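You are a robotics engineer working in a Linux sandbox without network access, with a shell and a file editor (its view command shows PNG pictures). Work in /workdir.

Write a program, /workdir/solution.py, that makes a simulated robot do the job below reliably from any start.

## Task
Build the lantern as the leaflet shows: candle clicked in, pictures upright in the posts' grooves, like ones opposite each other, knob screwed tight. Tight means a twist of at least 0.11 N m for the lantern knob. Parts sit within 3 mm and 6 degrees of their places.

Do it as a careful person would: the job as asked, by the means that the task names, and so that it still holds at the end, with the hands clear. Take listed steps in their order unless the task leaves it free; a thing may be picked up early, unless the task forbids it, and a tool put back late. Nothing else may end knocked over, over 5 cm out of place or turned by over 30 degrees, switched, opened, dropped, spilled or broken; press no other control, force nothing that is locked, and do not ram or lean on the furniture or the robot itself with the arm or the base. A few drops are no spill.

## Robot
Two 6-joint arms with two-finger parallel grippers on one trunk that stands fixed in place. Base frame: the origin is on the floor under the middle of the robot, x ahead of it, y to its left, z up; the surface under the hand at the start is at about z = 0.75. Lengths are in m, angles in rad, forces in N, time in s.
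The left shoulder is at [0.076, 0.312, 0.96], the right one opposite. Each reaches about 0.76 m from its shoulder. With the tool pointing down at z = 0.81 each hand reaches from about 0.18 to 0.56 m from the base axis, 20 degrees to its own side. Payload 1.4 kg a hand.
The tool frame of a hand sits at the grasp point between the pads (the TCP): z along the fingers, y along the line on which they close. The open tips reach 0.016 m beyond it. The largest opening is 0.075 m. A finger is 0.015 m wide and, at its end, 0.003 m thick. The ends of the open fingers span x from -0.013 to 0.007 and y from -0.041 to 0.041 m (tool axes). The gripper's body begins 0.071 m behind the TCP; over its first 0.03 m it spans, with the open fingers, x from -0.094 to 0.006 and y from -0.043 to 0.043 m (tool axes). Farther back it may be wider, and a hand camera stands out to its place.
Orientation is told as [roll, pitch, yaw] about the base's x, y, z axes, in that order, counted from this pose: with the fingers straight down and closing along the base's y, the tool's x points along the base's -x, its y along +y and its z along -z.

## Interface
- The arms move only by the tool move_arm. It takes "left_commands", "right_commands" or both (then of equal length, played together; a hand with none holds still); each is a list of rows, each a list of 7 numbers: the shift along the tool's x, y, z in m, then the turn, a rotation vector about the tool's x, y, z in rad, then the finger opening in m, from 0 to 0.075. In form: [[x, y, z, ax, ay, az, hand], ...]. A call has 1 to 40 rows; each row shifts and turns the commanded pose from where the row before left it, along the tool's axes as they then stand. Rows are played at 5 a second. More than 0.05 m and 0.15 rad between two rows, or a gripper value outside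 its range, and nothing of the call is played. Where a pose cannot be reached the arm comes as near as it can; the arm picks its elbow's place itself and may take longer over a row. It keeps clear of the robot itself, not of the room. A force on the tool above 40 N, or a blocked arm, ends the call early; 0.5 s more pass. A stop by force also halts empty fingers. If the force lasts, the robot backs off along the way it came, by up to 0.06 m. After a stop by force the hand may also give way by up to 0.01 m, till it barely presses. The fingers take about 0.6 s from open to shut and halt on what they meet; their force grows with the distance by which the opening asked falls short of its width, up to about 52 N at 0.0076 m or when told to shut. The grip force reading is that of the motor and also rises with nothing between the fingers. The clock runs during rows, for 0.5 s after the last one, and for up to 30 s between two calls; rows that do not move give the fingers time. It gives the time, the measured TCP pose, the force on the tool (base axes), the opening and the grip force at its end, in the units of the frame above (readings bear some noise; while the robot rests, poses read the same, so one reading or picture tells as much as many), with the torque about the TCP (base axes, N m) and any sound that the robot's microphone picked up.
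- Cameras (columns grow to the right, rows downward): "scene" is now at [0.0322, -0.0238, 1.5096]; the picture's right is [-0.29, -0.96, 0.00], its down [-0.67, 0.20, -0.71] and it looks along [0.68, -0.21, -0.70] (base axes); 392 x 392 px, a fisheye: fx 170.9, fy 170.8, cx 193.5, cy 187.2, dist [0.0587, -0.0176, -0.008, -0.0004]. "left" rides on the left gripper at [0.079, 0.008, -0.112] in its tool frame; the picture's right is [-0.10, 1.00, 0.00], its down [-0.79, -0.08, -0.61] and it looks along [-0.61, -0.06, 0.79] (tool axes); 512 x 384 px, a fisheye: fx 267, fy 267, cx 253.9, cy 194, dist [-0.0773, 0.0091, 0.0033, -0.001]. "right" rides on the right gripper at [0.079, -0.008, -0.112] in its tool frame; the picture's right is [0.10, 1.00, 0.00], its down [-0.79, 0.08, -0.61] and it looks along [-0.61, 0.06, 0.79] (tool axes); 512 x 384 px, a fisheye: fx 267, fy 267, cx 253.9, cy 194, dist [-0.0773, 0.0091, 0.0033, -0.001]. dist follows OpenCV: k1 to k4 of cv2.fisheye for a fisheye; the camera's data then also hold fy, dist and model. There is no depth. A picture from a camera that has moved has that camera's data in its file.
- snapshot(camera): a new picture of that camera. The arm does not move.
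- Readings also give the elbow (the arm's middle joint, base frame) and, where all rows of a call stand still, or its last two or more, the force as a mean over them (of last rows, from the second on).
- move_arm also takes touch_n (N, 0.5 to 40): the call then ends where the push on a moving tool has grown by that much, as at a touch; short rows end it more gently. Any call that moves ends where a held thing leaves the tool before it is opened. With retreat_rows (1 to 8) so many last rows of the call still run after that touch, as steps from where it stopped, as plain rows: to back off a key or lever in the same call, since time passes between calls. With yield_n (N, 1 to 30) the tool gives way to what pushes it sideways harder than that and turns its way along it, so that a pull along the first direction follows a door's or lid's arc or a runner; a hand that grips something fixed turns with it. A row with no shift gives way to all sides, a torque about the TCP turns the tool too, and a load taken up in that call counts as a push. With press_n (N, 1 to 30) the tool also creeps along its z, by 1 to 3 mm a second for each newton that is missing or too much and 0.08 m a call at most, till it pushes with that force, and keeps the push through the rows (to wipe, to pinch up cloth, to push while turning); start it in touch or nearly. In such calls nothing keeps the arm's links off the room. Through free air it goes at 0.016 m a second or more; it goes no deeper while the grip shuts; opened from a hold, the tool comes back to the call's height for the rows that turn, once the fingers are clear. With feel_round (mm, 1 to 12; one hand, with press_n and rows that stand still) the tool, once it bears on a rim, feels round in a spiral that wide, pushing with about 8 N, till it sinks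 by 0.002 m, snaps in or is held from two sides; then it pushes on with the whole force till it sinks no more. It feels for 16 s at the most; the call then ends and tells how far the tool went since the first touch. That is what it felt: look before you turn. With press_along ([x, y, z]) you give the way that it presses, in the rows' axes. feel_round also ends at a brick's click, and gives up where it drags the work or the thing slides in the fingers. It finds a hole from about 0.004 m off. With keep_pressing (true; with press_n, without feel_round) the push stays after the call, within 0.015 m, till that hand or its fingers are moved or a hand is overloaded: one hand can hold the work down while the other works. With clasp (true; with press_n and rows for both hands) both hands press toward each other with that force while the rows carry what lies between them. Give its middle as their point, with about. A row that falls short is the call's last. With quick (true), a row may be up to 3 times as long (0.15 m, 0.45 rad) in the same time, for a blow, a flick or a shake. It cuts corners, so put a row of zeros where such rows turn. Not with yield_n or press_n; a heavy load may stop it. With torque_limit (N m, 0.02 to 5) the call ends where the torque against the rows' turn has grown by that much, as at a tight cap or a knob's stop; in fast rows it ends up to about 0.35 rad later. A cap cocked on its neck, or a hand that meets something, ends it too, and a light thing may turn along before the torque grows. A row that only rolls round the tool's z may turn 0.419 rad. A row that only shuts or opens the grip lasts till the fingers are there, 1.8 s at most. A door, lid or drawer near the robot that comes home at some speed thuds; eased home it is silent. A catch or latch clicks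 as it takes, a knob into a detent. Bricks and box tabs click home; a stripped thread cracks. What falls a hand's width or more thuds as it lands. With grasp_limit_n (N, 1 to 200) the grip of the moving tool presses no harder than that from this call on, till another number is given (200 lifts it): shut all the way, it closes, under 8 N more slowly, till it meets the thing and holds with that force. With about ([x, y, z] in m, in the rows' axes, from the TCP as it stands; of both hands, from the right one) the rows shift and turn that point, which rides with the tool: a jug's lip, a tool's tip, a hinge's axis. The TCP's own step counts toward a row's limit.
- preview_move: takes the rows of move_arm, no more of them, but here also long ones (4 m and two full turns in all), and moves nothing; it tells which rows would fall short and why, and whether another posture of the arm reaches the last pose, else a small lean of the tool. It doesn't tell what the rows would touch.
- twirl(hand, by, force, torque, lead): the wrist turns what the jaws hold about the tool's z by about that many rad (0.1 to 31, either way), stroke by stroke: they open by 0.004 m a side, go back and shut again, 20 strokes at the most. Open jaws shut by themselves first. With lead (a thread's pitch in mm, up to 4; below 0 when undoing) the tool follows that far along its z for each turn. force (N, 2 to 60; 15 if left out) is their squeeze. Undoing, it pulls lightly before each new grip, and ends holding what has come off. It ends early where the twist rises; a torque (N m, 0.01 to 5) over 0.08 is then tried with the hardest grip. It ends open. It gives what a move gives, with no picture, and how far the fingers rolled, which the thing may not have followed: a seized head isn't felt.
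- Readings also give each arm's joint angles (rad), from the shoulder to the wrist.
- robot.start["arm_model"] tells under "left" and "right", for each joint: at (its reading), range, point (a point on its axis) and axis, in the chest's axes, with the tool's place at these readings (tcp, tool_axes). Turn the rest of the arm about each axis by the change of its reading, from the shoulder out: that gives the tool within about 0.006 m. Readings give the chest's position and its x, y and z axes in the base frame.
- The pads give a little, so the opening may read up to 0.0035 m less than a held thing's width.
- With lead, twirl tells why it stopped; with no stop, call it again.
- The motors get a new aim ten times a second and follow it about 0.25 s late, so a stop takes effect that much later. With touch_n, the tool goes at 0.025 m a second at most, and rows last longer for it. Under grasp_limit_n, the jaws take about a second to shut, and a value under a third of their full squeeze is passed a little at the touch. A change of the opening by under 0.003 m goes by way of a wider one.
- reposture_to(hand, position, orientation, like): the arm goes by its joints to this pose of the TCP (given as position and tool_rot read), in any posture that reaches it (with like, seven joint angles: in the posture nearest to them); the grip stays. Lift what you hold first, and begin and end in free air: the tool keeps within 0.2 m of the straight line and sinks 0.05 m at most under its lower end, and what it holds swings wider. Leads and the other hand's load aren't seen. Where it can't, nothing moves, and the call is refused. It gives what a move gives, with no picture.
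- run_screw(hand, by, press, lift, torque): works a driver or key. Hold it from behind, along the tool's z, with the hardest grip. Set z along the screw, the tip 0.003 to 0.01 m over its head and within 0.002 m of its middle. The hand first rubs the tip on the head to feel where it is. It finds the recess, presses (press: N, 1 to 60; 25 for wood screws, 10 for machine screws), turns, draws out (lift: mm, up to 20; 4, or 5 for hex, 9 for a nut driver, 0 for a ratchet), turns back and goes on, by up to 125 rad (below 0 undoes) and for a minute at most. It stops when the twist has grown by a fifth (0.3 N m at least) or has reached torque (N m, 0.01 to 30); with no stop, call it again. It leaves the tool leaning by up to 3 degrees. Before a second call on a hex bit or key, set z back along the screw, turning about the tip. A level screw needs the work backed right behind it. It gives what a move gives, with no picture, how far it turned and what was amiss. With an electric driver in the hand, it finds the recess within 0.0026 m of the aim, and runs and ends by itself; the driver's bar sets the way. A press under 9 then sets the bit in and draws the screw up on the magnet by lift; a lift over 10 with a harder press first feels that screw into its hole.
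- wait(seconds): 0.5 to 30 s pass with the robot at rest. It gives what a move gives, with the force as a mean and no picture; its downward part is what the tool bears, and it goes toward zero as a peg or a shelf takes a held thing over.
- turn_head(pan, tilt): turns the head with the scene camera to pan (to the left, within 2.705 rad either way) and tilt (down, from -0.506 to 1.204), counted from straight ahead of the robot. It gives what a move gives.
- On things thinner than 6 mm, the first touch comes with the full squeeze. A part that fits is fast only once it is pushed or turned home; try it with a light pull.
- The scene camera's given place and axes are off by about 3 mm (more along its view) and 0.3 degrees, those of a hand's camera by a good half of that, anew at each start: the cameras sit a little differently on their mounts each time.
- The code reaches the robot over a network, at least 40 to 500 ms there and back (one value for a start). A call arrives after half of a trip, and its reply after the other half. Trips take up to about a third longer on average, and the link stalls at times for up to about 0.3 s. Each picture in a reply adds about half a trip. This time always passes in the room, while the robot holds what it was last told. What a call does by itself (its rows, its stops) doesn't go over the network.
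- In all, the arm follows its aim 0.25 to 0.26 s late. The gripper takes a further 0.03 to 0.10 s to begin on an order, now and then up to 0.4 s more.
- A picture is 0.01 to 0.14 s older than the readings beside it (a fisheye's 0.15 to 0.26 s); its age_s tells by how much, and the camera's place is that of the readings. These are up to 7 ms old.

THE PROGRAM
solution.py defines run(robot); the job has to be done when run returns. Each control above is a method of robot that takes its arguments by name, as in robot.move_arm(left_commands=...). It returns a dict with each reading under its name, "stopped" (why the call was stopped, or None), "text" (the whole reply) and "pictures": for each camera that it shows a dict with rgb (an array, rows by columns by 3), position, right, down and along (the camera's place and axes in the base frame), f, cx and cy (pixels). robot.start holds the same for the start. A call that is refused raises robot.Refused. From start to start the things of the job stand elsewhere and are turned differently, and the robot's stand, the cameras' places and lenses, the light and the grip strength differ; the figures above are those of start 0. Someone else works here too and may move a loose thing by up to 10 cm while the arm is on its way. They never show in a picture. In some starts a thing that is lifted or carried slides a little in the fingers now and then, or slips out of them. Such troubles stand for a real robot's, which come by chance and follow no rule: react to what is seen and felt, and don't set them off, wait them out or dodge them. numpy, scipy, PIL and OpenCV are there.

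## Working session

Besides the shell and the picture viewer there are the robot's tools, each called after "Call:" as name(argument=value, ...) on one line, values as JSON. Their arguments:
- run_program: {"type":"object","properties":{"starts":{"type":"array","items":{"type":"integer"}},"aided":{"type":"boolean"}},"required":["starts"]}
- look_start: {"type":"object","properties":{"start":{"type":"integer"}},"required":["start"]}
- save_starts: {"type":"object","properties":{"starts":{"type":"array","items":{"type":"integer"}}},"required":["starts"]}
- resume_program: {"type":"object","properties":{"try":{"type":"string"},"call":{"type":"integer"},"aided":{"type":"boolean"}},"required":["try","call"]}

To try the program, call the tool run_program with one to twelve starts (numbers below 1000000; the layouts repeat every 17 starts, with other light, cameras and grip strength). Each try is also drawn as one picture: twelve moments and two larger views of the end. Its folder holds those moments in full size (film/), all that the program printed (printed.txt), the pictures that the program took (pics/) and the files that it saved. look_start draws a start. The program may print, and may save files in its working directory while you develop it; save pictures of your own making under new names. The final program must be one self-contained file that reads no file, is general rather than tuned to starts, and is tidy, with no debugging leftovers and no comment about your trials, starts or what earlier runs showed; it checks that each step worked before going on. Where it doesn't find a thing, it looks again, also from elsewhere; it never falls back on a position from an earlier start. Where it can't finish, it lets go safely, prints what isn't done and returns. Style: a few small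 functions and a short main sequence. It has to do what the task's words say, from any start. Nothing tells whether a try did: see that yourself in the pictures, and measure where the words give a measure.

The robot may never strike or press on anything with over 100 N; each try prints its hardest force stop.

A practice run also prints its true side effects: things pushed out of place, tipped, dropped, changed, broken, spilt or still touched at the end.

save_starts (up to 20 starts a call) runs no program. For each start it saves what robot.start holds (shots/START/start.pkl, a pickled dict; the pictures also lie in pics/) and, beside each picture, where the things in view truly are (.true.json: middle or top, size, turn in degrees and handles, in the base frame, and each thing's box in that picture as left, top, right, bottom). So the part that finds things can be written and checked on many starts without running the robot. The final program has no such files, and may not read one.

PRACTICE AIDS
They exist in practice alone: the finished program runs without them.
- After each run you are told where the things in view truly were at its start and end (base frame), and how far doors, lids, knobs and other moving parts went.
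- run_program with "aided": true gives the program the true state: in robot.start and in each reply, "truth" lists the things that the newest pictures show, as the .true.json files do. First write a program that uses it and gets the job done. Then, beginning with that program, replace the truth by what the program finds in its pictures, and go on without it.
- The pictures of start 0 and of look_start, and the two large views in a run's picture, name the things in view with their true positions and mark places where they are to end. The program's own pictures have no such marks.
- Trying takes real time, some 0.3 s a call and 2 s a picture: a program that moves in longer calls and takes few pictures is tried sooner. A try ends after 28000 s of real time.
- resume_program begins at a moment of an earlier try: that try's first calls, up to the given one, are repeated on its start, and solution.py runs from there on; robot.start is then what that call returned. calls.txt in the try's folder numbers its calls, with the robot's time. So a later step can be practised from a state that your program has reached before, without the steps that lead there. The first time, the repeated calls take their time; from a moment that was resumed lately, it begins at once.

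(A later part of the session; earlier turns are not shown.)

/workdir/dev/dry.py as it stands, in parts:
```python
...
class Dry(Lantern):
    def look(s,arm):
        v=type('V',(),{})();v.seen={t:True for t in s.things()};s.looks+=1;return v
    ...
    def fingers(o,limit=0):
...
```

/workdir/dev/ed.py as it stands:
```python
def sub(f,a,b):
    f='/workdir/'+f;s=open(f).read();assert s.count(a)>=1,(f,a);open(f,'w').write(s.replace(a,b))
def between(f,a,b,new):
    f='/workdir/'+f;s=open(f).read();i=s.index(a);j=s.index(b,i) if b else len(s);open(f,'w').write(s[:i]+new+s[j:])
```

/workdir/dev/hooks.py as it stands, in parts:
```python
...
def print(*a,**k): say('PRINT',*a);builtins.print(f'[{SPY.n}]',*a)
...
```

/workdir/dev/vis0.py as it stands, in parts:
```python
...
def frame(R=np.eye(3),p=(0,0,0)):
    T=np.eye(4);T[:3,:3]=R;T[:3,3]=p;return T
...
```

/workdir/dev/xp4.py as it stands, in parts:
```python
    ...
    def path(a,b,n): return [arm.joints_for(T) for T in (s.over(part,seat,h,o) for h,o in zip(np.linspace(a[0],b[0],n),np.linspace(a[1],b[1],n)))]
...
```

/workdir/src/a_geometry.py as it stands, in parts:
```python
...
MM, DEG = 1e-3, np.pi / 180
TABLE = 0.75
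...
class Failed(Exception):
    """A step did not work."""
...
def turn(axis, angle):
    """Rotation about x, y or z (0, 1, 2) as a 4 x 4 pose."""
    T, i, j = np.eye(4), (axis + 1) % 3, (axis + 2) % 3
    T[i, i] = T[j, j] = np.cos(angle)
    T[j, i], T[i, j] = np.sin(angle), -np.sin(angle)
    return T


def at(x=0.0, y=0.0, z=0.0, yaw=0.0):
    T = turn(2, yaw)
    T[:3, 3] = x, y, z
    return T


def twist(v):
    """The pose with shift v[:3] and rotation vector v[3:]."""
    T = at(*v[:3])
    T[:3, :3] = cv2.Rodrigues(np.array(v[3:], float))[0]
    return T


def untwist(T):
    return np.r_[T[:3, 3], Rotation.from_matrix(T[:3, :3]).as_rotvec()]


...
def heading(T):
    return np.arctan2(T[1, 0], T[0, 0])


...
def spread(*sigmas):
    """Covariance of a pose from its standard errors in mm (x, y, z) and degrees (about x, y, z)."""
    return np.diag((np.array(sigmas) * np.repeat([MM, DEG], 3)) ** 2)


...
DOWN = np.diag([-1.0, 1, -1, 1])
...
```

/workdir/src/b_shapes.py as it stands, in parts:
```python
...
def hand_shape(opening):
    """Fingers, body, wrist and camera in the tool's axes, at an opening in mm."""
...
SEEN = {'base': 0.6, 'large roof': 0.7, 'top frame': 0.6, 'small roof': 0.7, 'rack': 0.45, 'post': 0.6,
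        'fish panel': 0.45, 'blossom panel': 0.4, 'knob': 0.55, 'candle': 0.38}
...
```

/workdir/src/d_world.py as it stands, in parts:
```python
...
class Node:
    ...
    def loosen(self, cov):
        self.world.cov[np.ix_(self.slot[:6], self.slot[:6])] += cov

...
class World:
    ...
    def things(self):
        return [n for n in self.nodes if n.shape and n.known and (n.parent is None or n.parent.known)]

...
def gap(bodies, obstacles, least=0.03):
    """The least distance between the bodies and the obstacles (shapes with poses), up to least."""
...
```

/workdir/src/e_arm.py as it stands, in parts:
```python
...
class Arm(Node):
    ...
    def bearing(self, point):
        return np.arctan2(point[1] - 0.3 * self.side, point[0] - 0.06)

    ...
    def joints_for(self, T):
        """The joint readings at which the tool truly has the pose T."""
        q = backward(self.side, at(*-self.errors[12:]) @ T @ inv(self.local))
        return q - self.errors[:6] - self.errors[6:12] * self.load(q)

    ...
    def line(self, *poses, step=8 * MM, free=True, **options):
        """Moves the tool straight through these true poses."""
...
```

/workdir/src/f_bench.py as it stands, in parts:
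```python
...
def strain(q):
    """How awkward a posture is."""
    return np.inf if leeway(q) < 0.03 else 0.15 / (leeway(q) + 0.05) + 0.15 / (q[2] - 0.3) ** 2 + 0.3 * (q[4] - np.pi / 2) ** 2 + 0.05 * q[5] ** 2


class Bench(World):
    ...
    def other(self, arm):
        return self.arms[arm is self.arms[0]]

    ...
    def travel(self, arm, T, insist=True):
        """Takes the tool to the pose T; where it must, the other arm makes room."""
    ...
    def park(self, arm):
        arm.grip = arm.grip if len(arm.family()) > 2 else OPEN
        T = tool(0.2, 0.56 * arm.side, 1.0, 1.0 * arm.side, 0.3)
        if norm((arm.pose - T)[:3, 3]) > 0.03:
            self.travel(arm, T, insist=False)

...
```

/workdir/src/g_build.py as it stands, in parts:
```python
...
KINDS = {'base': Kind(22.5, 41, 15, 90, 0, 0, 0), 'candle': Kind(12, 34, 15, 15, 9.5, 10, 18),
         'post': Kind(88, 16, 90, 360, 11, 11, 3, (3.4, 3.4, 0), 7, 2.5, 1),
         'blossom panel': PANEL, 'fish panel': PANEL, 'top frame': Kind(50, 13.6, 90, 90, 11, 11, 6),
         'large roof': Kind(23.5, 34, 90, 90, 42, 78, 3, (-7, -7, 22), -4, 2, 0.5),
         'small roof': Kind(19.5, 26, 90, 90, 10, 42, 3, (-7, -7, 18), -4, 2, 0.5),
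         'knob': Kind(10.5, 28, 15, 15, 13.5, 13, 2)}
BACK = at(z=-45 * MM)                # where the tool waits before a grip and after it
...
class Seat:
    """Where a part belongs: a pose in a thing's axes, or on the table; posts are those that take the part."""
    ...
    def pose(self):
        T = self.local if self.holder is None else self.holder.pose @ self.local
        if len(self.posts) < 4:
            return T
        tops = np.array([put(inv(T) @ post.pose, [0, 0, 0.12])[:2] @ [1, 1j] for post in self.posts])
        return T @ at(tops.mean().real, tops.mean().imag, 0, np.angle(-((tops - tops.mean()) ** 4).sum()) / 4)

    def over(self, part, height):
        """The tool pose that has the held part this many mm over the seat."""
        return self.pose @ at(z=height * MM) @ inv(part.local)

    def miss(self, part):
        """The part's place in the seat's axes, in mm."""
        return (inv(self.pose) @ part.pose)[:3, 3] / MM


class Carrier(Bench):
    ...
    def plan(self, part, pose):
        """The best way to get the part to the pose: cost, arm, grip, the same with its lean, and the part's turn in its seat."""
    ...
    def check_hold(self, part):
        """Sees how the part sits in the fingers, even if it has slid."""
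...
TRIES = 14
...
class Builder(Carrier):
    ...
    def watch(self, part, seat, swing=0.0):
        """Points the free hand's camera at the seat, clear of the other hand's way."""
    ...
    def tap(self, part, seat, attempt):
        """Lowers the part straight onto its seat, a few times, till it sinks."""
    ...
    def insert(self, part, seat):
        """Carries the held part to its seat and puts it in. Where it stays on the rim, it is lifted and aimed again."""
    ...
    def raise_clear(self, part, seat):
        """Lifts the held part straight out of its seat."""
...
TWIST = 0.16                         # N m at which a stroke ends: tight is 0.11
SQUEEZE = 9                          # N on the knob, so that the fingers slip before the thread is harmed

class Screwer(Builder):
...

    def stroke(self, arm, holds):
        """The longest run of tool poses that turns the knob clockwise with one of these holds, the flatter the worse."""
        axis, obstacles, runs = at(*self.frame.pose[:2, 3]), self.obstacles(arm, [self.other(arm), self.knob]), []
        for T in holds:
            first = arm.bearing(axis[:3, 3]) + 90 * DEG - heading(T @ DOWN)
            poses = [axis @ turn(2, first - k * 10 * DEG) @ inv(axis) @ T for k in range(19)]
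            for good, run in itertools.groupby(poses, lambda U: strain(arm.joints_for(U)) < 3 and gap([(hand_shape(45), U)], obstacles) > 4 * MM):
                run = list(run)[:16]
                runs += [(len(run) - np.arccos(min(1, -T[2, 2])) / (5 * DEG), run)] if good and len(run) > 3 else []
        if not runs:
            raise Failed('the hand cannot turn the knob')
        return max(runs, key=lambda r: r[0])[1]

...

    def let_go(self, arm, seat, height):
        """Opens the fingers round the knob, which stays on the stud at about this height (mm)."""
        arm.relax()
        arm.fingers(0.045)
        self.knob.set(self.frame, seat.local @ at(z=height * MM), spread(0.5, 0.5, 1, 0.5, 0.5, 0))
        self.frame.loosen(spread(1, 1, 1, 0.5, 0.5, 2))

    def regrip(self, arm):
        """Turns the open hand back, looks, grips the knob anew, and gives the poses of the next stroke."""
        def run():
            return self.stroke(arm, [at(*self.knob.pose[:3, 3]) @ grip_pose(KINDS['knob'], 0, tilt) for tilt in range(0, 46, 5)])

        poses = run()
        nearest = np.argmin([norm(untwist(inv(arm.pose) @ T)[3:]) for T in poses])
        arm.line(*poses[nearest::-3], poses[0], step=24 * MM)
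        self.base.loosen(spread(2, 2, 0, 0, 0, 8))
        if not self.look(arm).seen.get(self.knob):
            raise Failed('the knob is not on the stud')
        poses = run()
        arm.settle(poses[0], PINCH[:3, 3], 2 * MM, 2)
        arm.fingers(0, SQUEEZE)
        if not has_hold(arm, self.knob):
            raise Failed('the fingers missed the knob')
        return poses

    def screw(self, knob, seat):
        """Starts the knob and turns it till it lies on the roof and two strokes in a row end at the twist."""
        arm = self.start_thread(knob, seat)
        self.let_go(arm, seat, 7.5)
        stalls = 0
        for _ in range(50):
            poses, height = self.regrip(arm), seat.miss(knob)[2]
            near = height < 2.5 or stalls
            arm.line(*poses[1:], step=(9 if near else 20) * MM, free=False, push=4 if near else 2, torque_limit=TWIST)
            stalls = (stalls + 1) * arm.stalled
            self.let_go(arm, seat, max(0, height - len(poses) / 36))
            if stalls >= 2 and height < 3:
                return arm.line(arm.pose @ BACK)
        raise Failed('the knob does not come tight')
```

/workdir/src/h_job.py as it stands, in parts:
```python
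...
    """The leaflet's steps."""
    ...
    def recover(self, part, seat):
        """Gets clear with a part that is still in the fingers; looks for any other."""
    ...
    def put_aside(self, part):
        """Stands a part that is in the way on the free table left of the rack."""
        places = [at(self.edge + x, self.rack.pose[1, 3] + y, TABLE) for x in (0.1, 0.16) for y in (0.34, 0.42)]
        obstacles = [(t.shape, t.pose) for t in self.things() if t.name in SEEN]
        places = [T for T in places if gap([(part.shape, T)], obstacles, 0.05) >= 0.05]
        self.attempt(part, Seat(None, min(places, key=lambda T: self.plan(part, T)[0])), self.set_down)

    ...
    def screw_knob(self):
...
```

```bash
cd /workdir; cat src/h_job.py dev/hooks.py dev/b.sh dev/build.py dev/dry.py dev/xp7.py dev/rp.py dev/draw.py
```

```text
# ---------------------------------------------------------------- the lantern

SIDES = [turn(2, k * np.pi / 2) @ at(0, PITCH * MM, 0.0215) for k in range(4)]
POST_PLACES = [turn(2, k * np.pi / 2) @ at(-PITCH * MM, -PITCH * MM, 0.0102) for k in range(4)]


class Lantern(Screwer):
    """The leaflet's steps."""

    def attempt(self, part, seat, put_in):
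        """Takes the part and puts it in; after a mishap it finds the part again and starts over."""
        for _ in range(5):
            try:
                if part.parent not in self.arms:
                    self.take(part, seat)
                return put_in(part, seat)
            except Failed as trouble:
                print(trouble)
                self.recover(part, seat)
        raise Failed(f'the {part.name} is not in its place')

    def recover(self, part, seat):
        """Gets clear with a part that is still in the fingers; looks for any other."""
        arm, rests = part.parent, [UPRIGHT] + [LYING[name] for name in LYING if name == part.name]
        if arm in self.arms:
            if has_hold(arm, part):
                return self.raise_clear(part, seat)
            part.stand(part.pose, UPRIGHT, spread(6, 6, 2, 0.1, 0.1, 4))
            part.sighted = False
            arm.line(at(z=0.02) @ arm.pose)
        self.locate(self.rack if part.parent is self.rack else part, rests)

    def crowding(self, pose):
        """The loose parts that would be in the way of the base at this pose."""
        loose = (self.candle, self.knob, self.frame, self.large, self.small)
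        return [p for p in loose if gap([(self.base.shape, pose)], [(p.shape, p.pose)], 0.04) < 0.035]

    def awkwardness(self, pose):
        """How hard it would be to get at the base at this pose, and to slide the panels in."""
        if gap([(self.base.shape, pose)], [(self.rack.shape, self.rack.pose)]) < 8 * MM or put(pose, self.base.shape.points)[:, 0].min() < self.edge:
            return np.inf
        grips = [at(z=0.125) @ grip_pose(PANEL, yaw, tilt) for yaw in (0, 180) for tilt in (15, 30, 40)]
        worst = max(min(strain(backward(1, pose @ side @ grip)) for grip in grips) for side in SIDES)
        return worst + 0.4 * len(self.crowding(pose))

    def place_base(self):
        """Brings the base to a place beside the rack where both hands can work on it."""
        x0, y0 = max(self.edge + 0.08, 0.28), self.rack.pose[1, 3]
        places = [at(x0 + x, y0 - y, TABLE, yaw * DEG) for x in np.arange(0, 0.2, 0.02) for y in (0.195, 0.21, 0.225) for yaw in range(-30, 31, 10)]
        best = min(places, key=self.awkwardness)
        if self.awkwardness(self.base.pose) < self.awkwardness(best) + 0.3:
            best = self.base.pose
        for part in self.crowding(best):
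            self.put_aside(part)
        if norm(best - self.base.pose) > 0.05:
            self.attempt(self.base, Seat(None, best), self.set_down)

    def put_aside(self, part):
        """Stands a part that is in the way on the free table left of the rack."""
        places = [at(self.edge + x, self.rack.pose[1, 3] + y, TABLE) for x in (0.1, 0.16) for y in (0.34, 0.42)]
        obstacles = [(t.shape, t.pose) for t in self.things() if t.name in SEEN]
        places = [T for T in places if gap([(part.shape, T)], obstacles, 0.05) >= 0.05]
        self.attempt(part, Seat(None, min(places, key=lambda T: self.plan(part, T)[0])), self.set_down)

    def insert_candle(self):
        self.attempt(self.candle, Seat(self.base, at(z=0.022)), self.insert)

    def insert_posts(self):
        """Each post goes to the corner at which its grooves face inward with the least turn; the far ones go first."""
        cost = [[self.plan(post, self.base.pose @ place)[0] for place in POST_PLACES] for post in self.posts]
        order = min(itertools.permutations(range(4)), key=lambda o: sum(min(cost[i][k], 99) for k, i in enumerate(o)))
        self.posts = [self.posts[i] for i in order]
        for k in sorted(range(4), key=lambda k: -norm((self.base.pose @ POST_PLACES[k])[:2, 3] - [0.06, 0.3])):
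            self.attempt(self.posts[k], Seat(self.base, POST_PLACES[k]), self.insert)

    def insert_panels(self):
        """The blossom panels go in opposite each other, then the fish panels."""
        free = list(range(4))
        for name in ('blossom panel', 'fish panel'):
            pair = [panel for panel in self.panels if panel.name == name]
            cost = {(p, k): min(self.plan(p, self.base.pose @ SIDES[k])[0], 99) for p in pair for k in free}
            first = min(free, key=lambda k: cost[pair[0], k] + cost[pair[1], (k + 2) % 4])
            for panel, k in zip(pair, (first, (first + 2) % 4)):
                free.remove(k)
                self.attempt(panel, Seat(self.base, SIDES[k], [self.posts[(k + 2) % 4], self.posts[(k + 3) % 4]]), self.insert)

    def put_on_top(self):
        self.attempt(self.frame, Seat(self.base, at(z=0.122), self.posts), self.insert)
        self.attempt(self.large, Seat(self.frame, at(z=0.011)), self.insert)
        self.attempt(self.small, Seat(self.frame, at(z=0.047)), self.insert)

    def screw_knob(self):
        self.attempt(self.knob, Seat(self.frame, at(z=0.077)), self.screw)
# ---- dev hooks
CK=None
import zlib,base64,pickle,time,traceback,os,builtins,re
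np.set_printoptions(precision=2,suppress=True,linewidth=200)
class Spy:
    def __init__(s,robot): s.r=robot;s.n=0;s.truth={};s.t=0;s.last=None;s.log=[]
    def __getattr__(s,k):
        f=getattr(s.r,k)
        if k in('start','Refused'): return f
        def call(**a):
            s.n+=1;r=f(**a);s.t=r.get('t',s.t);s.last=s.last if k=='snapshot' else r
            if r.get('truth') is not None and k=='snapshot': s.truth=r['truth']
            for m in re.findall(r'(?:sound|heard|microphone)[^\n]*',r['text']): say('   SOUND',m)
            if r.get('stopped') or 'out of reach' in r['text']: say('   STOP',k,r.get('stopped'),tail(r))
            return r
        return call
def hook(cls,name,before=None,after=None):
    f=getattr(cls,name)
    def g(s,*a,**k):
        if before: before(s,*a,**k)
        r=f(s,*a,**k)
        if after: after(s,r,*a,**k)
        return r
    setattr(cls,name,g)
SPY=None;B=None;SC=[];NL=[0]
LOGF=open('log.txt','a',buffering=1)
def say(*a): builtins.print(f'[{SPY.n} {SPY.t:.0f}s]',*a,file=LOGF)
def print(*a,**k): say('PRINT',*a);builtins.print(f'[{SPY.n}]',*a)
def tail(r): return re.sub(r'^(t:|left_|right_|left joints|right joints|chest|head)[^\n]*\n?','',r['text'],flags=re.M).replace('\n',' ')
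def rel(part,seat): return untwist(inv(seat.pose)@part.pose)*np.repeat([1/MM,1/DEG],3)
hook(Bench,'fit',after=lambda s,r,view,nodes,needed=np.inf,share=0: SC.append((nodes[0],r)) if r is not None and needed<9 else 0)
def looked(s,view,arm):
    NL[0]+=1
    say(f'look {NL[0]} {arm.name}',' '.join(f"{n.name[:3]}{r:.2f}{'' if r>=SEEN[n.name] else '!'}" for n,r in SC));SC.clear()
    os.makedirs('ov',exist_ok=True);cv2.imwrite(f'ov/{NL[0]:03d}.jpg',overlay(s,view,[t for t in s.things() if t.name in SEEN]),[1,92])
def state(b):
    d=[]
    for n in b.nodes:
        e={k:v for k,v in n.__dict__.items() if k not in('world','robot','shape','parent','camera')};e['parent']=n.parent and b.nodes.index(n.parent);d.append(e)
    return dict(nodes=d,cov=b.cov.copy(),edge=b.edge,posts=[b.nodes.index(p) for p in b.posts],n=SPY.n,nl=NL[0])
def restore(b,st):
    for n,e in zip(b.nodes,st['nodes']):
        n.__dict__.update(e);n.parent=None if e['parent'] is None else b.nodes[e['parent']]
        n.rest=next(r for r in [UPRIGHT,*LYING.values()] if np.allclose(r,e.get('rest',UPRIGHT)));n.shape=hand_shape(round(n.opening/MM)) if n.name in SIDE else SHAPES.get(n.name)
    b.cov,b.edge,b.posts=st['cov'].copy(),st['edge'],[b.nodes[i] for i in st['posts']];NL[0]=st['nl']
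def snapped(s,view,camera):
    os.makedirs('st',exist_ok=True)
    if camera is not s.head: pickle.dump((state(s),camera.parent.name,view.picture,SPY.truth),open(f'st/{NL[0]+1:03d}.pkl','wb'))
hook(Bench,'snapshot',after=snapped)
hook(Bench,'look',after=looked)
hook(Bench,'locate',before=lambda s,p,*a:say('locate',p.name,p.known))
hook(Bench,'spot',after=lambda s,r,v,p,*a:say('spot',p.name,r,p.known and p.pose[:3,3].round(3).tolist(),p.rest is UPRIGHT))
hook(Bench,'read_rack',after=lambda s,r:say('rack',[round(heading(p.pose)/DEG) for p in s.posts],[p.name[:4] for p in s.panels]))
def took(s,r,part,seat): a=part.parent;say('took',part.name,a.name,a.opening,'tilt',round(np.arccos(-a.pose[2,2])/DEG));CUR[:]=[part,seat];G0[0]=part.local
G0=[0];CUR=[]
def held(s,r,part):
    d=untwist(inv(PINCH)@part.local@inv(G0[0])@PINCH)*np.repeat([1/MM,1/DEG],3) if CUR and CUR[0] is part else np.zeros(6)
    if np.abs(d).max()>3: say('SLID',part.name,d);G0[0]=part.local
hook(Carrier,'check_hold',after=held)
hook(Carrier,'take',before=lambda s,p,seat:(CUR.clear(),say('TAKE',p.name,p.pose[:3,3].round(3).tolist())),after=took)
hook(Builder,'align',after=lambda s,r,part,target,*a:say('aligned',untwist(inv(target()@part.local)@part.pose)*np.repeat([1/MM,1/DEG],3)))
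hook(Builder,'watch',after=lambda s,r,part,seat,*a:say('watch',round(norm((s.other(part.parent).camera.pose-seat.pose@at(z=KINDS[part.name].entry*MM))[:3,3]),3)))
hook(Arm,'press',after=lambda s,r,*a,**k:CUR and say('  pressed',len(a)-1,rel(*CUR),SPY.last.get(s.name+'_wrist_force')))
for _n in('tap','drag','latch'): hook(Builder,_n,after=lambda s,r,part,seat,k:say('  START',part.name,k,bool(r),rel(part,seat),tr() if part is s.knob else ''))
hook(Builder,'push_home',after=lambda s,r,part,seat:say('  HOME',bool(r),rel(part,seat)))
hook(Builder,'observe',after=lambda s,r,part:CUR and len(CUR[1].posts)==2 and say('  mouths',*[put(inv(part.pose)@p.pose,[0,0,0.106])/MM for p in CUR[1].posts]))
hook(Builder,'insert',after=lambda s,r,part,seat:say('INSERTED',part.name,rel(part,seat)))
def tr(): return [(*t['centre'],t['yaw'],t['tilt']) for n in('lantern knob','top frame') for t in SPY.truth if t['name']==n]
hook(Screwer,'let_go',before=lambda s,arm,seat,h:say('stroke',arm.stalled,arm.torque,'h',round(h,1),'yaw',round(heading(s.frame.pose)/DEG),round(heading(arm.pose@DOWN)/DEG),tr() or ''))
hook(Screwer,'start_thread',after=lambda s,r,k,seat:say('THREAD',rel(k,seat),tr()))
NP=[0]
hook(Arm,'play',after=lambda s,r,*a,**k:SPY.log.append((SPY.n,s.name,s.aim,s.q,s.centre,s.way,SPY.last.get(s.name+'_wrist_force'))))
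def dev_run(robot,steps):
    global SPY,B
    SPY=Spy(robot);t=time.time()
    try:
        if CK: SPY.start=dict(robot.wait(seconds=0.5),pictures={h:robot.snapshot(camera=h)['pictures'][h] for h in SIDE})
        B=Lantern(SPY)
        if CK: st=pickle.loads(zlib.decompress(base64.b85decode(CK)));restore(B,st);SPY.n=st['n']+3
        for step in steps: say('STEP',step);pickle.dump(state(B),open(f'ck_{step}.pkl','wb'));getattr(B,step)()
        pickle.dump(state(B),open('ck_end.pkl','wb'))
    except Exception: say(traceback.format_exc());builtins.print(traceback.format_exc()[-300:])
    pickle.dump(SPY.log,open('log.pkl','wb'));print('end, real',round(time.time()-t),'cpu',round(time.process_time()))
# usage: [EXP=dev/x.py] b.sh "steps" [checkpoint.pkl or st/NNN.pkl]
cd /workdir; python3 dev/build.py dev/draw.py dev/hooks.py $EXP "def run(robot): dev_run(robot,'$1'.split())"
[ -n "$2" ] && python3 -c "
import zlib,base64,pickle
d=pickle.load(open('$2','rb'));d=d[0] if isinstance(d,tuple) else d
open('solution.py','a').write('CK='+repr(base64.b85encode(zlib.compress(pickle.dumps(d))))+'\n');print('resume at call',d['n'])"
true
import sys,glob
src=''.join(open(f).read() for f in sorted(glob.glob('/workdir/src/[a-z]_*.py')))
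for f in sys.argv[1:]: src+='\n'+(open(f).read() if f.endswith('.py') else f+'\n')
compile(src,'solution.py','exec');open('/workdir/solution.py','w').write(src);print(len(src.split('\n')),'lines')
from core import *
import json
class Refused(Exception): pass
class Fake:
    Refused=Refused
    def turn_head(s,**k): pass
def layout(s):
    th=[]
    for f in glob.glob(f'shots/{s}/pics/*.true.json'): th+=json.load(open(f))['things']
    T={}
    for n,p,y in truths(th): T.setdefault(n,{})[tuple(p)]=y
    if 'knob' not in T: T['knob']={(0.724,-0.375,0.75):0}
    P=sorted(T['post'].items());d=np.subtract(P[3][0],P[0][0]);yaw=np.arctan2(d[1],d[0])
    return T,at(*P[0][0][:2],TABLE,yaw)@at(0.1,0.085),[y for _,y in P]
class Dry(Lantern):
    def look(s,arm):
        v=type('V',(),{})();v.seen={t:True for t in s.things()};s.looks+=1;return v
    def plan(s,part,pose):
        r=super().plan(part,pose);s.last=r;return r
    def take(s,part,seat):
        p=part.pose;super().take(part,seat);c,arm,g,l,_=s.last;z=(p@l)[:3,2];y=lambda T:round(heading(T@DOWN)/DEG-0)
        print(f' {part.name[:5]}:{arm.name[0]}{c:.1f} t{np.arccos(-g[2,2])/DEG:.0f} {y(p@g)}>{y(seat.pose@g)}',end='')
    def recover(s,part,seat): raise Failed('give up')
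    def stroke(s,arm,holds):
        r=super().stroke(arm,holds);s.st=f'{len(r)*10-10}t{np.arccos(-r[0][2,2])/DEG:.0f}';return r
    def start_thread(s,k,seat):
        s.stroke(k.parent,[seat.over(k,8)]);print(' first',s.st,end='');m=seat.miss;seat.miss=lambda p:np.zeros(3);return super().start_thread(k,seat)
    def screw(s,k,seat): super().screw(k,seat);print(' then',s.st,end='')
    def push_home(s,part,seat): super().push_home(part,seat);return True
    def in_grooves(s,part,seat): super().in_grooves(part,seat);return True
    def face(s,arm,point,*a,**k):
        v=super().face(arm,point,*a,**k);print(f'/{norm(arm.camera.pose[:3,3]-point)*100:.0f}',end='');return v
def patch(a):
    a.stalled=True
    def play(aims,rest=1,**o):
        if len(aims): a.aim=aims[-1]
    def move(path,free=True,**o): a.q=path[-1];a.weight=a.load(a.q);a.opening=a.grip or a.opening;a.shape=hand_shape(round(a.opening/MM))
    def fingers(o,limit=0):
        a.grip=o;a.opening=o or a.opening-(22 if a.opening!=0.045 else 17)*MM
    a.play,a.move,a.fingers=play,move,fingers;a.press=lambda p,*st,**o:move([a.joints_for(st[-1][0])]);a.settle=lambda T,*k,**o:move([a.joints_for(T)]);a.sync=lambda:0
for s in map(int,sys.argv[1:]):
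    rb=Fake();rb.start=pickle.load(open(f'shots/{s}/start.pkl','rb'));b=Dry(rb);b.looks=0;T,R,yaws=layout(s);t0=time.time()
    for a in b.arms: patch(a);b.park(a);a.sighted=True
    Z=spread(0,0,0,0,0,0);b.rack.set(None,R,Z);b.edge=R[0,3]-0.21;b.leaflet.set(None,at(*R[:3,3]),Z)
    for i,(post,panel) in enumerate(zip(b.posts,b.panels)):
        post.set(b.rack,at(0.052*i-0.1,-0.085,0.008,yaws[i]*DEG-heading(R)),Z);panel.set(b.rack,at(0.052*i-0.102,0.04,0.006,np.pi/2),Z)
    for p in(b.base,b.frame,b.large,b.small,b.knob,b.candle):
        (q,y),=list(T[p.name].items())[:1];p.set(None,at(*q,y*DEG),Z)
    print(s,end=':')
    try:
        b.place_base();print(' @',b.base.pose[:2,3].round(2),round(wrap(heading(b.base.pose)/DEG,90)),round(b.awkwardness(b.base.pose),1),end='')
        b.insert_candle();b.insert_posts();b.insert_panels();b.put_on_top();b.screw_knob()
    except Failed as e: print('  FAILED',e,end='')
    print(f' [{time.time()-t0:.0f}s {b.looks}]',flush=True)

def exp(s):
    k=s.knob;seat=Seat(s.frame,at(z=0.077));s.watch=lambda *a:0
    s.attempt(k,seat,s.screw);arm=s.arms[1];say('DONE')
    for lim in (0.16,0.25,0.35,0.5,0.7,1.0):
        poses=s.regrip(arm);arm.fingers(0,200);arm.line(*poses[1:5],step=4*MM,free=False,push=8+20*lim,torque_limit=lim);say('LIM',lim,SPY.last['right_torque'],SPY.last['right_wrist_force']);s.let_go(arm,seat,0)
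Lantern.exp=exp
from core import *
_h=open('/workdir/dev/hooks.py').read();NL=[0]
exec(_h[_h.index('def restore'):_h.index('def snapped')])
class _R: start=pickle.load(open('/workdir/shots/0/start.pkl','rb'))
def load(run,i):
    st,h,pic,truth=pickle.load(open(f'/workdir/runs/{run}/st/{i:03d}.pkl','rb'));b=Lantern(_R());restore(b,st);a=b.arms[h=='right']
    return b,a,View(pic,a.camera)
def zoom(b,v,P,half=30,k=7,nodes=None,gamma=0.6):
    uv=project(v.picture,put(inv(v.camera.pose),P));o=np.round(uv).astype(int)
    im=cv2.getRectSubPix(v.picture['rgb'],(2*half+1,2*half+1),(float(o[0]),float(o[1])))[...,::-1]
    im=cv2.resize((np.clip(im/v.camera.grey.mean()/1.1,0,1)**gamma*255).astype(np.uint8),None,fx=k,fy=k,interpolation=cv2.INTER_CUBIC)
    for n in nodes or []:
        for u in (b.edges(v,n)['uv']-o+half+0.5)*k-0.5: cv2.circle(im,tuple(int(a) for a in (u*16).round()),14,(255,255,0),-1,cv2.LINE_AA,4)
    return im[::-1,::-1].copy()
def refit(b,v,a):
    b.snapshot=lambda c:v
    return b.look(a)
np.set_printoptions(precision=4,suppress=True,linewidth=200)
NAMES={'lantern base':'base','lantern post':'post','plastic candle':'candle','lantern knob':'knob','lantern parts rack':'rack','lantern parts tray':'tray'}
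def truths(th): return [(NAMES.get(t['name'],t['name']),np.r_[t['centre'][:2],t['foot_top_z'][0]],t.get('yaw',0)) for t in th]
def terr(node,th):
    c=[(norm(p-node.pose[:3,3]),p,y) for n,p,y in truths(th) if n==node.name]
    if not c: return None
    _,p,y=min(c,key=lambda t:t[0]);per={'candle':1e-6,'knob':1e-6,'post':360}.get(node.name,90)
    return np.r_[(node.pose[:3,3]-p)/MM,wrap(heading(node.pose)/DEG-y,per)].round(1)
def overlay(world,view,nodes=None,scale=2):
    rgb=view.picture['rgb'];g=150/view.camera.grey.mean()
    im=cv2.resize(np.clip(rgb[...,::-1]*g,0,255).astype(np.uint8),None,fx=scale,fy=scale,interpolation=cv2.INTER_CUBIC)
    for n in nodes or [t for t in world.things() if t.name not in SIDE]:
        for u in (world.edges(view,n)['uv'][::2]+0.5)*scale-0.5: cv2.circle(im,tuple(int(a) for a in (u*16).round()),9,(255,255,0),-1,cv2.LINE_AA,4)
    return im if im.shape[0]==im.shape[1] else im[::-1,::-1].copy()
```

```bash
cd /workdir; cat dev/ed.py dev/core.py; cat > /tmp/e.py <<'EOF'
import sys; sys.path.insert(0,'dev')
from ed import *
f='src/g_build.py'
between(f,'    def stroke(self, arm, holds):','    def let_go(self','''    def stroke(self, arm, holds, lift=5 * MM):
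        """The longest run of tool poses that turns the knob clockwise with one of these holds, the flatter the worse."""
        axis, obstacles, runs = at(*self.frame.pose[:2, 3]), self.obstacles(arm, [self.other(arm), self.knob]), []

        def fits(T):
            return (strain(arm.joints_for(T)) < 3 and strain(arm.joints_for(at(z=lift) @ T)) < 5
                    and gap([(hand_shape(45), T)], obstacles) > 4 * MM)

        for T in holds:
            first = arm.bearing(axis[:3, 3]) + 90 * DEG - heading(T @ DOWN)
            for good, run in itertools.groupby([axis @ turn(2, first - k * NOTCH) @ inv(axis) @ T for k in range(19)], fits):
                run = list(run)[:16]
                runs += [(len(run) - np.arccos(min(1, -T[2, 2])) / (5 * DEG), run)] if good and len(run) > 3 else []
        if not runs:
            raise Failed('the hand cannot turn the knob')
        return max(runs, key=lambda r: r[0])[1]

    def start_thread(self, knob, seat):
        """Sets the held knob on the stud and turns it, till the thread holds it against a light pull."""
        arm = knob.parent
        for attempt in range(TRIES):
            run = self.stroke(arm, [seat.over(knob, 8)], 20 * MM)
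            seat.local = seat.local @ turn(2, heading(inv(seat.pose) @ run[0] @ knob.local))
            self.watch(knob, seat, 0.5 * (attempt % 3 - 1) * (attempt > 0))
            self.travel(arm, seat.over(knob, 24))
            self.check_hold(knob)
            if any(self.tap(knob, seat, attempt + again) for again in range(3)):
                self.park(self.other(arm))
                arm.line(*[seat.pose @ at(z=8 * MM, yaw=-k * NOTCH) @ inv(knob.local) for k in range(1, len(run))],
                         step=14 * MM, free=False, push=2)
                arm.line(at(z=8 * MM) @ arm.pose, free=False)
                self.frame.loosen(spread(2, 2, 2, 1, 1, 3))
                self.check_hold(knob)
                if seat.miss(knob)[2] < 11:
                    arm.line(at(z=-3 * MM) @ arm.pose, free=False)
                    return arm
            self.raise_clear(knob, seat)
        raise Failed('the knob does not take the thread')

''')
sub(f,"SQUEEZE = 9 ","NOTCH = 10 * DEG                     # from one pose of a stroke to the next\nSQUEEZE = 9 ")
EOF
python3 /tmp/e.py; sed -n '/^TWIST/,/^class Screwer/p' src/g_build.py; (python3 dev/dry.py 1 8 10 > /tmp/d1.txt &  python3 dev/dry.py 12 14 16 > /tmp/d2.txt; wait); cat /tmp/d1.txt /tmp/d2.txt
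```

```text
def sub(f,a,b):
    f='/workdir/'+f;s=open(f).read();assert s.count(a)>=1,(f,a);open(f,'w').write(s.replace(a,b))
def between(f,a,b,new):
    f='/workdir/'+f;s=open(f).read();i=s.index(a);j=s.index(b,i) if b else len(s);open(f,'w').write(s[:i]+new+s[j:])
import os;os.environ['OMP_NUM_THREADS']=os.environ['OPENBLAS_NUM_THREADS']='1'
import cv2;cv2.setNumThreads(1)
import pickle,glob,time,sys
for _f in sorted(glob.glob('/workdir/src/[a-z]_*.py')): exec(compile(open(_f).read(),_f,'exec'))
exec(compile(open('/workdir/dev/draw.py').read(),'draw.py','exec'))
TWIST = 0.16                         # N m at which a stroke ends: tight is 0.11
NOTCH = 10 * DEG                     # from one pose of a stroke to the next
SQUEEZE = 9                          # N on the knob, so that the fingers slip before the thread is harmed


class Screwer(Builder):
1: base:r1.1 t20 49>60 @ [0.32 0.04] 0 0.5 candl:l1.7 t20 -90>-60/34 post:l1.3 t25 -1>-90/37 post:l1.2 t25 -1>-90/34 post:l1.3 t25 -1>-90/34 post:l1.2 t25 -1>-90/37 bloss:l1.7 t25 -91>-90/31 bloss:l1.9 t25 -91>-90/31 fish :l1.9 t25 -91>0/31 fish :l1.7 t25 -91>0/31 top f:r1.6 t20 13>90/31 large:r1.4 t30 0>90/34 small:r1.4 t30 0>90/34 knob:r1.7 t30 -86>60 first 140t3012: base:r1.1 t20 10>65 @ [ 0.31 -0.06] -10 0.6 candl:r1.4 t30 30>50/31 post:l1.6 t30 1>-100/34 post:l1.3 t25 1>-100/34 post:l1.4 t25 1>-100/34 post:l1.3 t25 1>-100/34 bloss:l1.6 t25 -89>-100/28 bloss:l2.3 t30 -89>-100/31 fish :l1.6 t25 -89>-10/31 fish :l2.1 t30 -89>-10/28 top f:r1.3 t25 -5>80/31 large:r1.3 t30 -5>80/31 small:r1.3 t25 -12>80/31 knob:r1.4 t30 -16>50 first 150t30Traceback (most recent call last):
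  File "/workdir/dev/dry.py", line 52, in <module>
    b.insert_candle();b.insert_posts();b.insert_panels();b.put_on_top();b.screw_knob()
                                                                        ~~~~~~~~~~~~^^
  File "/workdir/src/h_job.py", line 95, in screw_knob
    self.attempt(self.knob, Seat(self.frame, at(z=0.077)), self.screw)
    ~~~~~~~~~~~~^^^^^^^^^^^^^^^^^^^^^^^^^^^^^^^^^^^^^^^^^^^^^^^^^^^^^^
  File "/workdir/src/h_job.py", line 18, in attempt
    return put_in(part, seat)
  File "/workdir/dev/dry.py", line 28, in screw
    def screw(s,k,seat): super().screw(k,seat);print(' then',s.st,end='')
                         ~~~~~~~~~~~~~^^^^^^^^
  File "/workdir/src/g_build.py", line 407, in screw
    arm = self.start_thread(knob, seat)
  File "/workdir/dev/dry.py", line 27, in start_thread
    s.stroke(k.parent,[seat.over(k,8)]);print(' first',s.st,end='');m=seat.miss;seat.miss=lambda p:np.zeros(3);return super().start_thread(k,seat)
                                                                                                                      ~~~~~~~~~~~~~~~~~~~~^^^^^^^^
  File "/workdir/src/g_build.py", line 362, in start_thread
    run = self.stroke(arm, [seat.over(knob, 8)], 20 * MM)
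TypeError: Dry.stroke() takes 3 positional arguments but 4 were given
Traceback (most recent call last):
  File "/workdir/dev/dry.py", line 52, in <module>
    b.insert_candle();b.insert_posts();b.insert_panels();b.put_on_top();b.screw_knob()
                                                                        ~~~~~~~~~~~~^^
  File "/workdir/src/h_job.py", line 95, in screw_knob
    self.attempt(self.knob, Seat(self.frame, at(z=0.077)), self.screw)
    ~~~~~~~~~~~~^^^^^^^^^^^^^^^^^^^^^^^^^^^^^^^^^^^^^^^^^^^^^^^^^^^^^^
  File "/workdir/src/h_job.py", line 18, in attempt
    return put_in(part, seat)
  File "/workdir/dev/dry.py", line 28, in screw
    def screw(s,k,seat): super().screw(k,seat);print(' then',s.st,end='')
                         ~~~~~~~~~~~~~^^^^^^^^
  File "/workdir/src/g_build.py", line 407, in screw
    arm = self.start_thread(knob, seat)
  File "/workdir/dev/dry.py", line 27, in start_thread
    s.stroke(k.parent,[seat.over(k,8)]);print(' first',s.st,end='');m=seat.miss;seat.miss=lambda p:np.zeros(3);return super().start_thread(k,seat)
                                                                                                                      ~~~~~~~~~~~~~~~~~~~~^^^^^^^^
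  File "/workdir/src/g_build.py", line 362, in start_thread
    run = self.stroke(arm, [seat.over(knob, 8)], 20 * MM)
TypeError: Dry.stroke() takes 3 positional arguments but 4 were given
```

```bash
cd /workdir; cat > /tmp/e.py <<'EOF'
import sys; sys.path.insert(0,'dev')
from ed import *
f='src/g_build.py'
sub(f,'''                    arm.line(at(z=-3 * MM) @ arm.pose, free=False)
                    return arm
''','''                    arm.line(at(z=-3 * MM) @ arm.pose, free=False)
                    self.let_go(arm, seat, 7.5)
                    return arm
''')
sub(f,'''        arm.line(*poses[nearest::-3], poses[0], step=24 * MM)
''','''        if norm(untwist(inv(arm.pose) @ poses[nearest])[:3]) > 25 * MM:
            self.park(self.other(arm))
            self.travel(arm, poses[0] @ BACK)
            self.look(arm)
            poses, nearest = run(), 0
        arm.line(*poses[nearest::-3], poses[0], step=24 * MM)
''')
between(f,'    def screw(self, knob, seat):',None,'''    def tighten(self, arm, seat):
        """Turns the started knob till it lies on the roof and two strokes in a row end at the twist."""
        stalls = 0
        for _ in range(50):
            poses, height = self.regrip(arm), seat.miss(self.knob)[2]
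            near = height < 2.5 or stalls
            try:
                arm.line(*poses[1:], step=(9 if near else 20) * MM, free=False, push=4 if near else 2, torque_limit=TWIST)
            finally:
                stalls = (stalls + 1) * arm.stalled
                self.let_go(arm, seat, max(0, height - len(poses) / 36))
            if stalls >= 2 and height < 3:
                return arm.line(arm.pose @ BACK)
        raise Failed('the knob does not come tight')
''')
f='src/h_job.py'
between(f,'    def put_aside(self, part):','    def insert_candle','''    def put_aside(self, part):
        """Stands a part on a free spot of the table, as far left of the rack as need be."""
        def effort(T):
            return strain(part.parent.joints_for(T @ inv(part.local))) if part.parent in self.arms else self.plan(part, T)[0]

        spots = [(x, y, 0) for x in (0.1, 0.16) for y in (0.34, 0.42)]
        if part.parent in self.arms:
            spots = itertools.product((0.1, 0.16, 0.22), np.arange(-0.7, 0.45, 0.08), np.arange(0, 6.2, 0.5))
        obstacles = [(t.shape, t.pose) for t in self.things() if t.name in SEEN and t is not part]
        places = sorted((at(self.edge + x, self.rack.pose[1, 3] + y, TABLE, yaw) for x, y, yaw in spots), key=effort)
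        for T in places:
            if gap([(part.shape, T)], obstacles, 0.05) >= 0.05:
                return self.attempt(part, Seat(None, T), self.set_down)
        raise Failed(f'there is no room for the {part.name}')

''')
between(f,'    def screw_knob(self):',None,'''    def screw_knob(self):
        """A knob that is on its thread is not taken off again after a mishap."""
        seat = Seat(self.frame, at(z=0.077))
        for _ in range(4):
            if self.knob.parent is not self.frame:
                arm = self.attempt(self.knob, seat, self.start_thread)
            try:
                return self.tighten(arm, seat)
            except Failed as trouble:
                print(trouble)
                arm.fingers(0.045)
                arm.line(arm.pose @ BACK)
                self.recover(self.knob, seat)
        raise Failed('the knob is not tight')

    def clear_hands(self):
        """Sets down what is still held and takes both hands away from the work."""
        for part in [t for t in self.things() if t.name in KINDS and t.parent in self.arms]:
            with contextlib.suppress(Failed):
                self.put_aside(part)
        for arm in self.arms * 2:
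            with contextlib.suppress(Failed):
                self.park(arm)


def run(robot):
    lantern = Lantern(robot)
    steps = [lantern.survey, lantern.place_base, lantern.insert_candle, lantern.insert_posts,
             lantern.insert_panels, lantern.put_on_top, lantern.screw_knob]
    try:
        while steps:
            steps[0]()
            del steps[0]
        print('The lantern is built.')
    except (Failed, robot.Refused) as trouble:
        print(f'Stopped, as {trouble}. Not done:', ', '.join(step.__name__.replace('_', ' ') for step in steps))
    lantern.clear_hands()
''')
f='dev/dry.py'
sub(f,"def stroke(s,arm,holds):\n        r=super().stroke(arm,holds)","def stroke(s,arm,holds,*a):\n        r=super().stroke(arm,holds,*a)")
sub(f,"s.stroke(k.parent,[seat.over(k,8)]);","s.stroke(k.parent,[seat.over(k,8)],0.02);")
sub(f,"def screw(s,k,seat): super().screw(k,seat)","def tighten(s,k,seat): super().tighten(k,seat)")
sub(f,"b.screw_knob()","b.screw_knob();b.clear_hands()")
sub('dev/xp7.py',"s.attempt(k,seat,s.screw);arm=s.arms[1];","arm=s.attempt(k,seat,s.start_thread);s.tighten(arm,seat);")
EOF
python3 /tmp/e.py; (python3 dev/dry.py 1 8 10 4 > /tmp/d1.txt 2>&1 &  python3 dev/dry.py 12 14 16 0 > /tmp/d2.txt 2>&1; wait); cat /tmp/d1.txt /tmp/d2.txt | sed 's/candl.*top f/.../'
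```

```text
1: base:r1.1 t20 49>60 @ [0.32 0.04] 0 0.5 ...:r1.6 t20 13>90/31 large:r1.4 t30 0>90/34 small:r1.4 t30 0>90/34 knob:r1.7 t30 -86>60 first 140t30/28 then 140t10 [27s 153]
8: base:r1.1 t30 35>40 @ [0.41 0.01] 10 0.7 ...:r1.4 t30 -2>10/31 large:r1.7 t35 -2>10/31 small:r1.6 t35 -2>10/31 knob:r1.4 t30 -13>40 first 120t30/28 then 120t20 [24s 153]
10: knob:l2.7 t30 -30>45 base:r1.9 t40 33>45 @ [0.38 0.01] 0 0.6 ...:r1.4 t30 2>0/31 large:r1.6 t30 4>0/31 small:r1.6 t30 4>0/31 knob:l1.3 t30 45>-30 first 140t30/31 then 140t10 [30s 158]
4: base:r1.1 t30 35>40 @ [0.44 0.04] 10 0.7 ...:r1.8 t30 89>10/31 large:r1.9 t35 -1>10/31 small:r1.9 t35 -11>10/31 knob:r1.9 t30 85>40 first 80t30/28 then 120t35 [24s 153]
12: base:r1.1 t20 10>65 @ [ 0.31 -0.06] -10 0.6 ...:r1.3 t25 -5>80/31 large:r1.3 t30 -5>80/31 small:r1.3 t25 -12>80/31 knob:r1.4 t30 -16>50 first 150t30/28 then 150t0 [27s 153]
14: base:l1.2 t30 -38>-70 @ [ 0.31 -0.07] -10 0.6 ...:r1.3 t25 0>80/31 large:r1.3 t30 0>80/31 small:r1.4 t30 0>80/31 knob:r1.3 t30 -17>50 first 150t30/28 then 150t0 [28s 153]
16: base:r1.2 t30 9>80 @ [ 0.31 -0.07] -10 0.6 ...:r1.3 t25 5>80/31 large:r1.3 t25 3>80/31 small:r1.3 t30 3>80/31 knob:r1.3 t30 -25>50 first 150t30/28 then 150t0 [28s 153]
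0: base:r1.6 t30 36>55 @ [0.41 0.01] 10 0.8 ...:r1.3 t30 -3>10/31 large:r1.7 t35 -4>10/31 small:r1.6 t35 -3>10/31 knob:r1.4 t30 -19>40 first 120t30/28 then 140t30 [24s 153]
```

```bash
cd /workdir; cp -r src dev/src_v3; sh dev/b.sh "survey place_base insert_candle insert_posts insert_panels put_on_top screw_knob clear_hands"
```

```text
1639 lines
```

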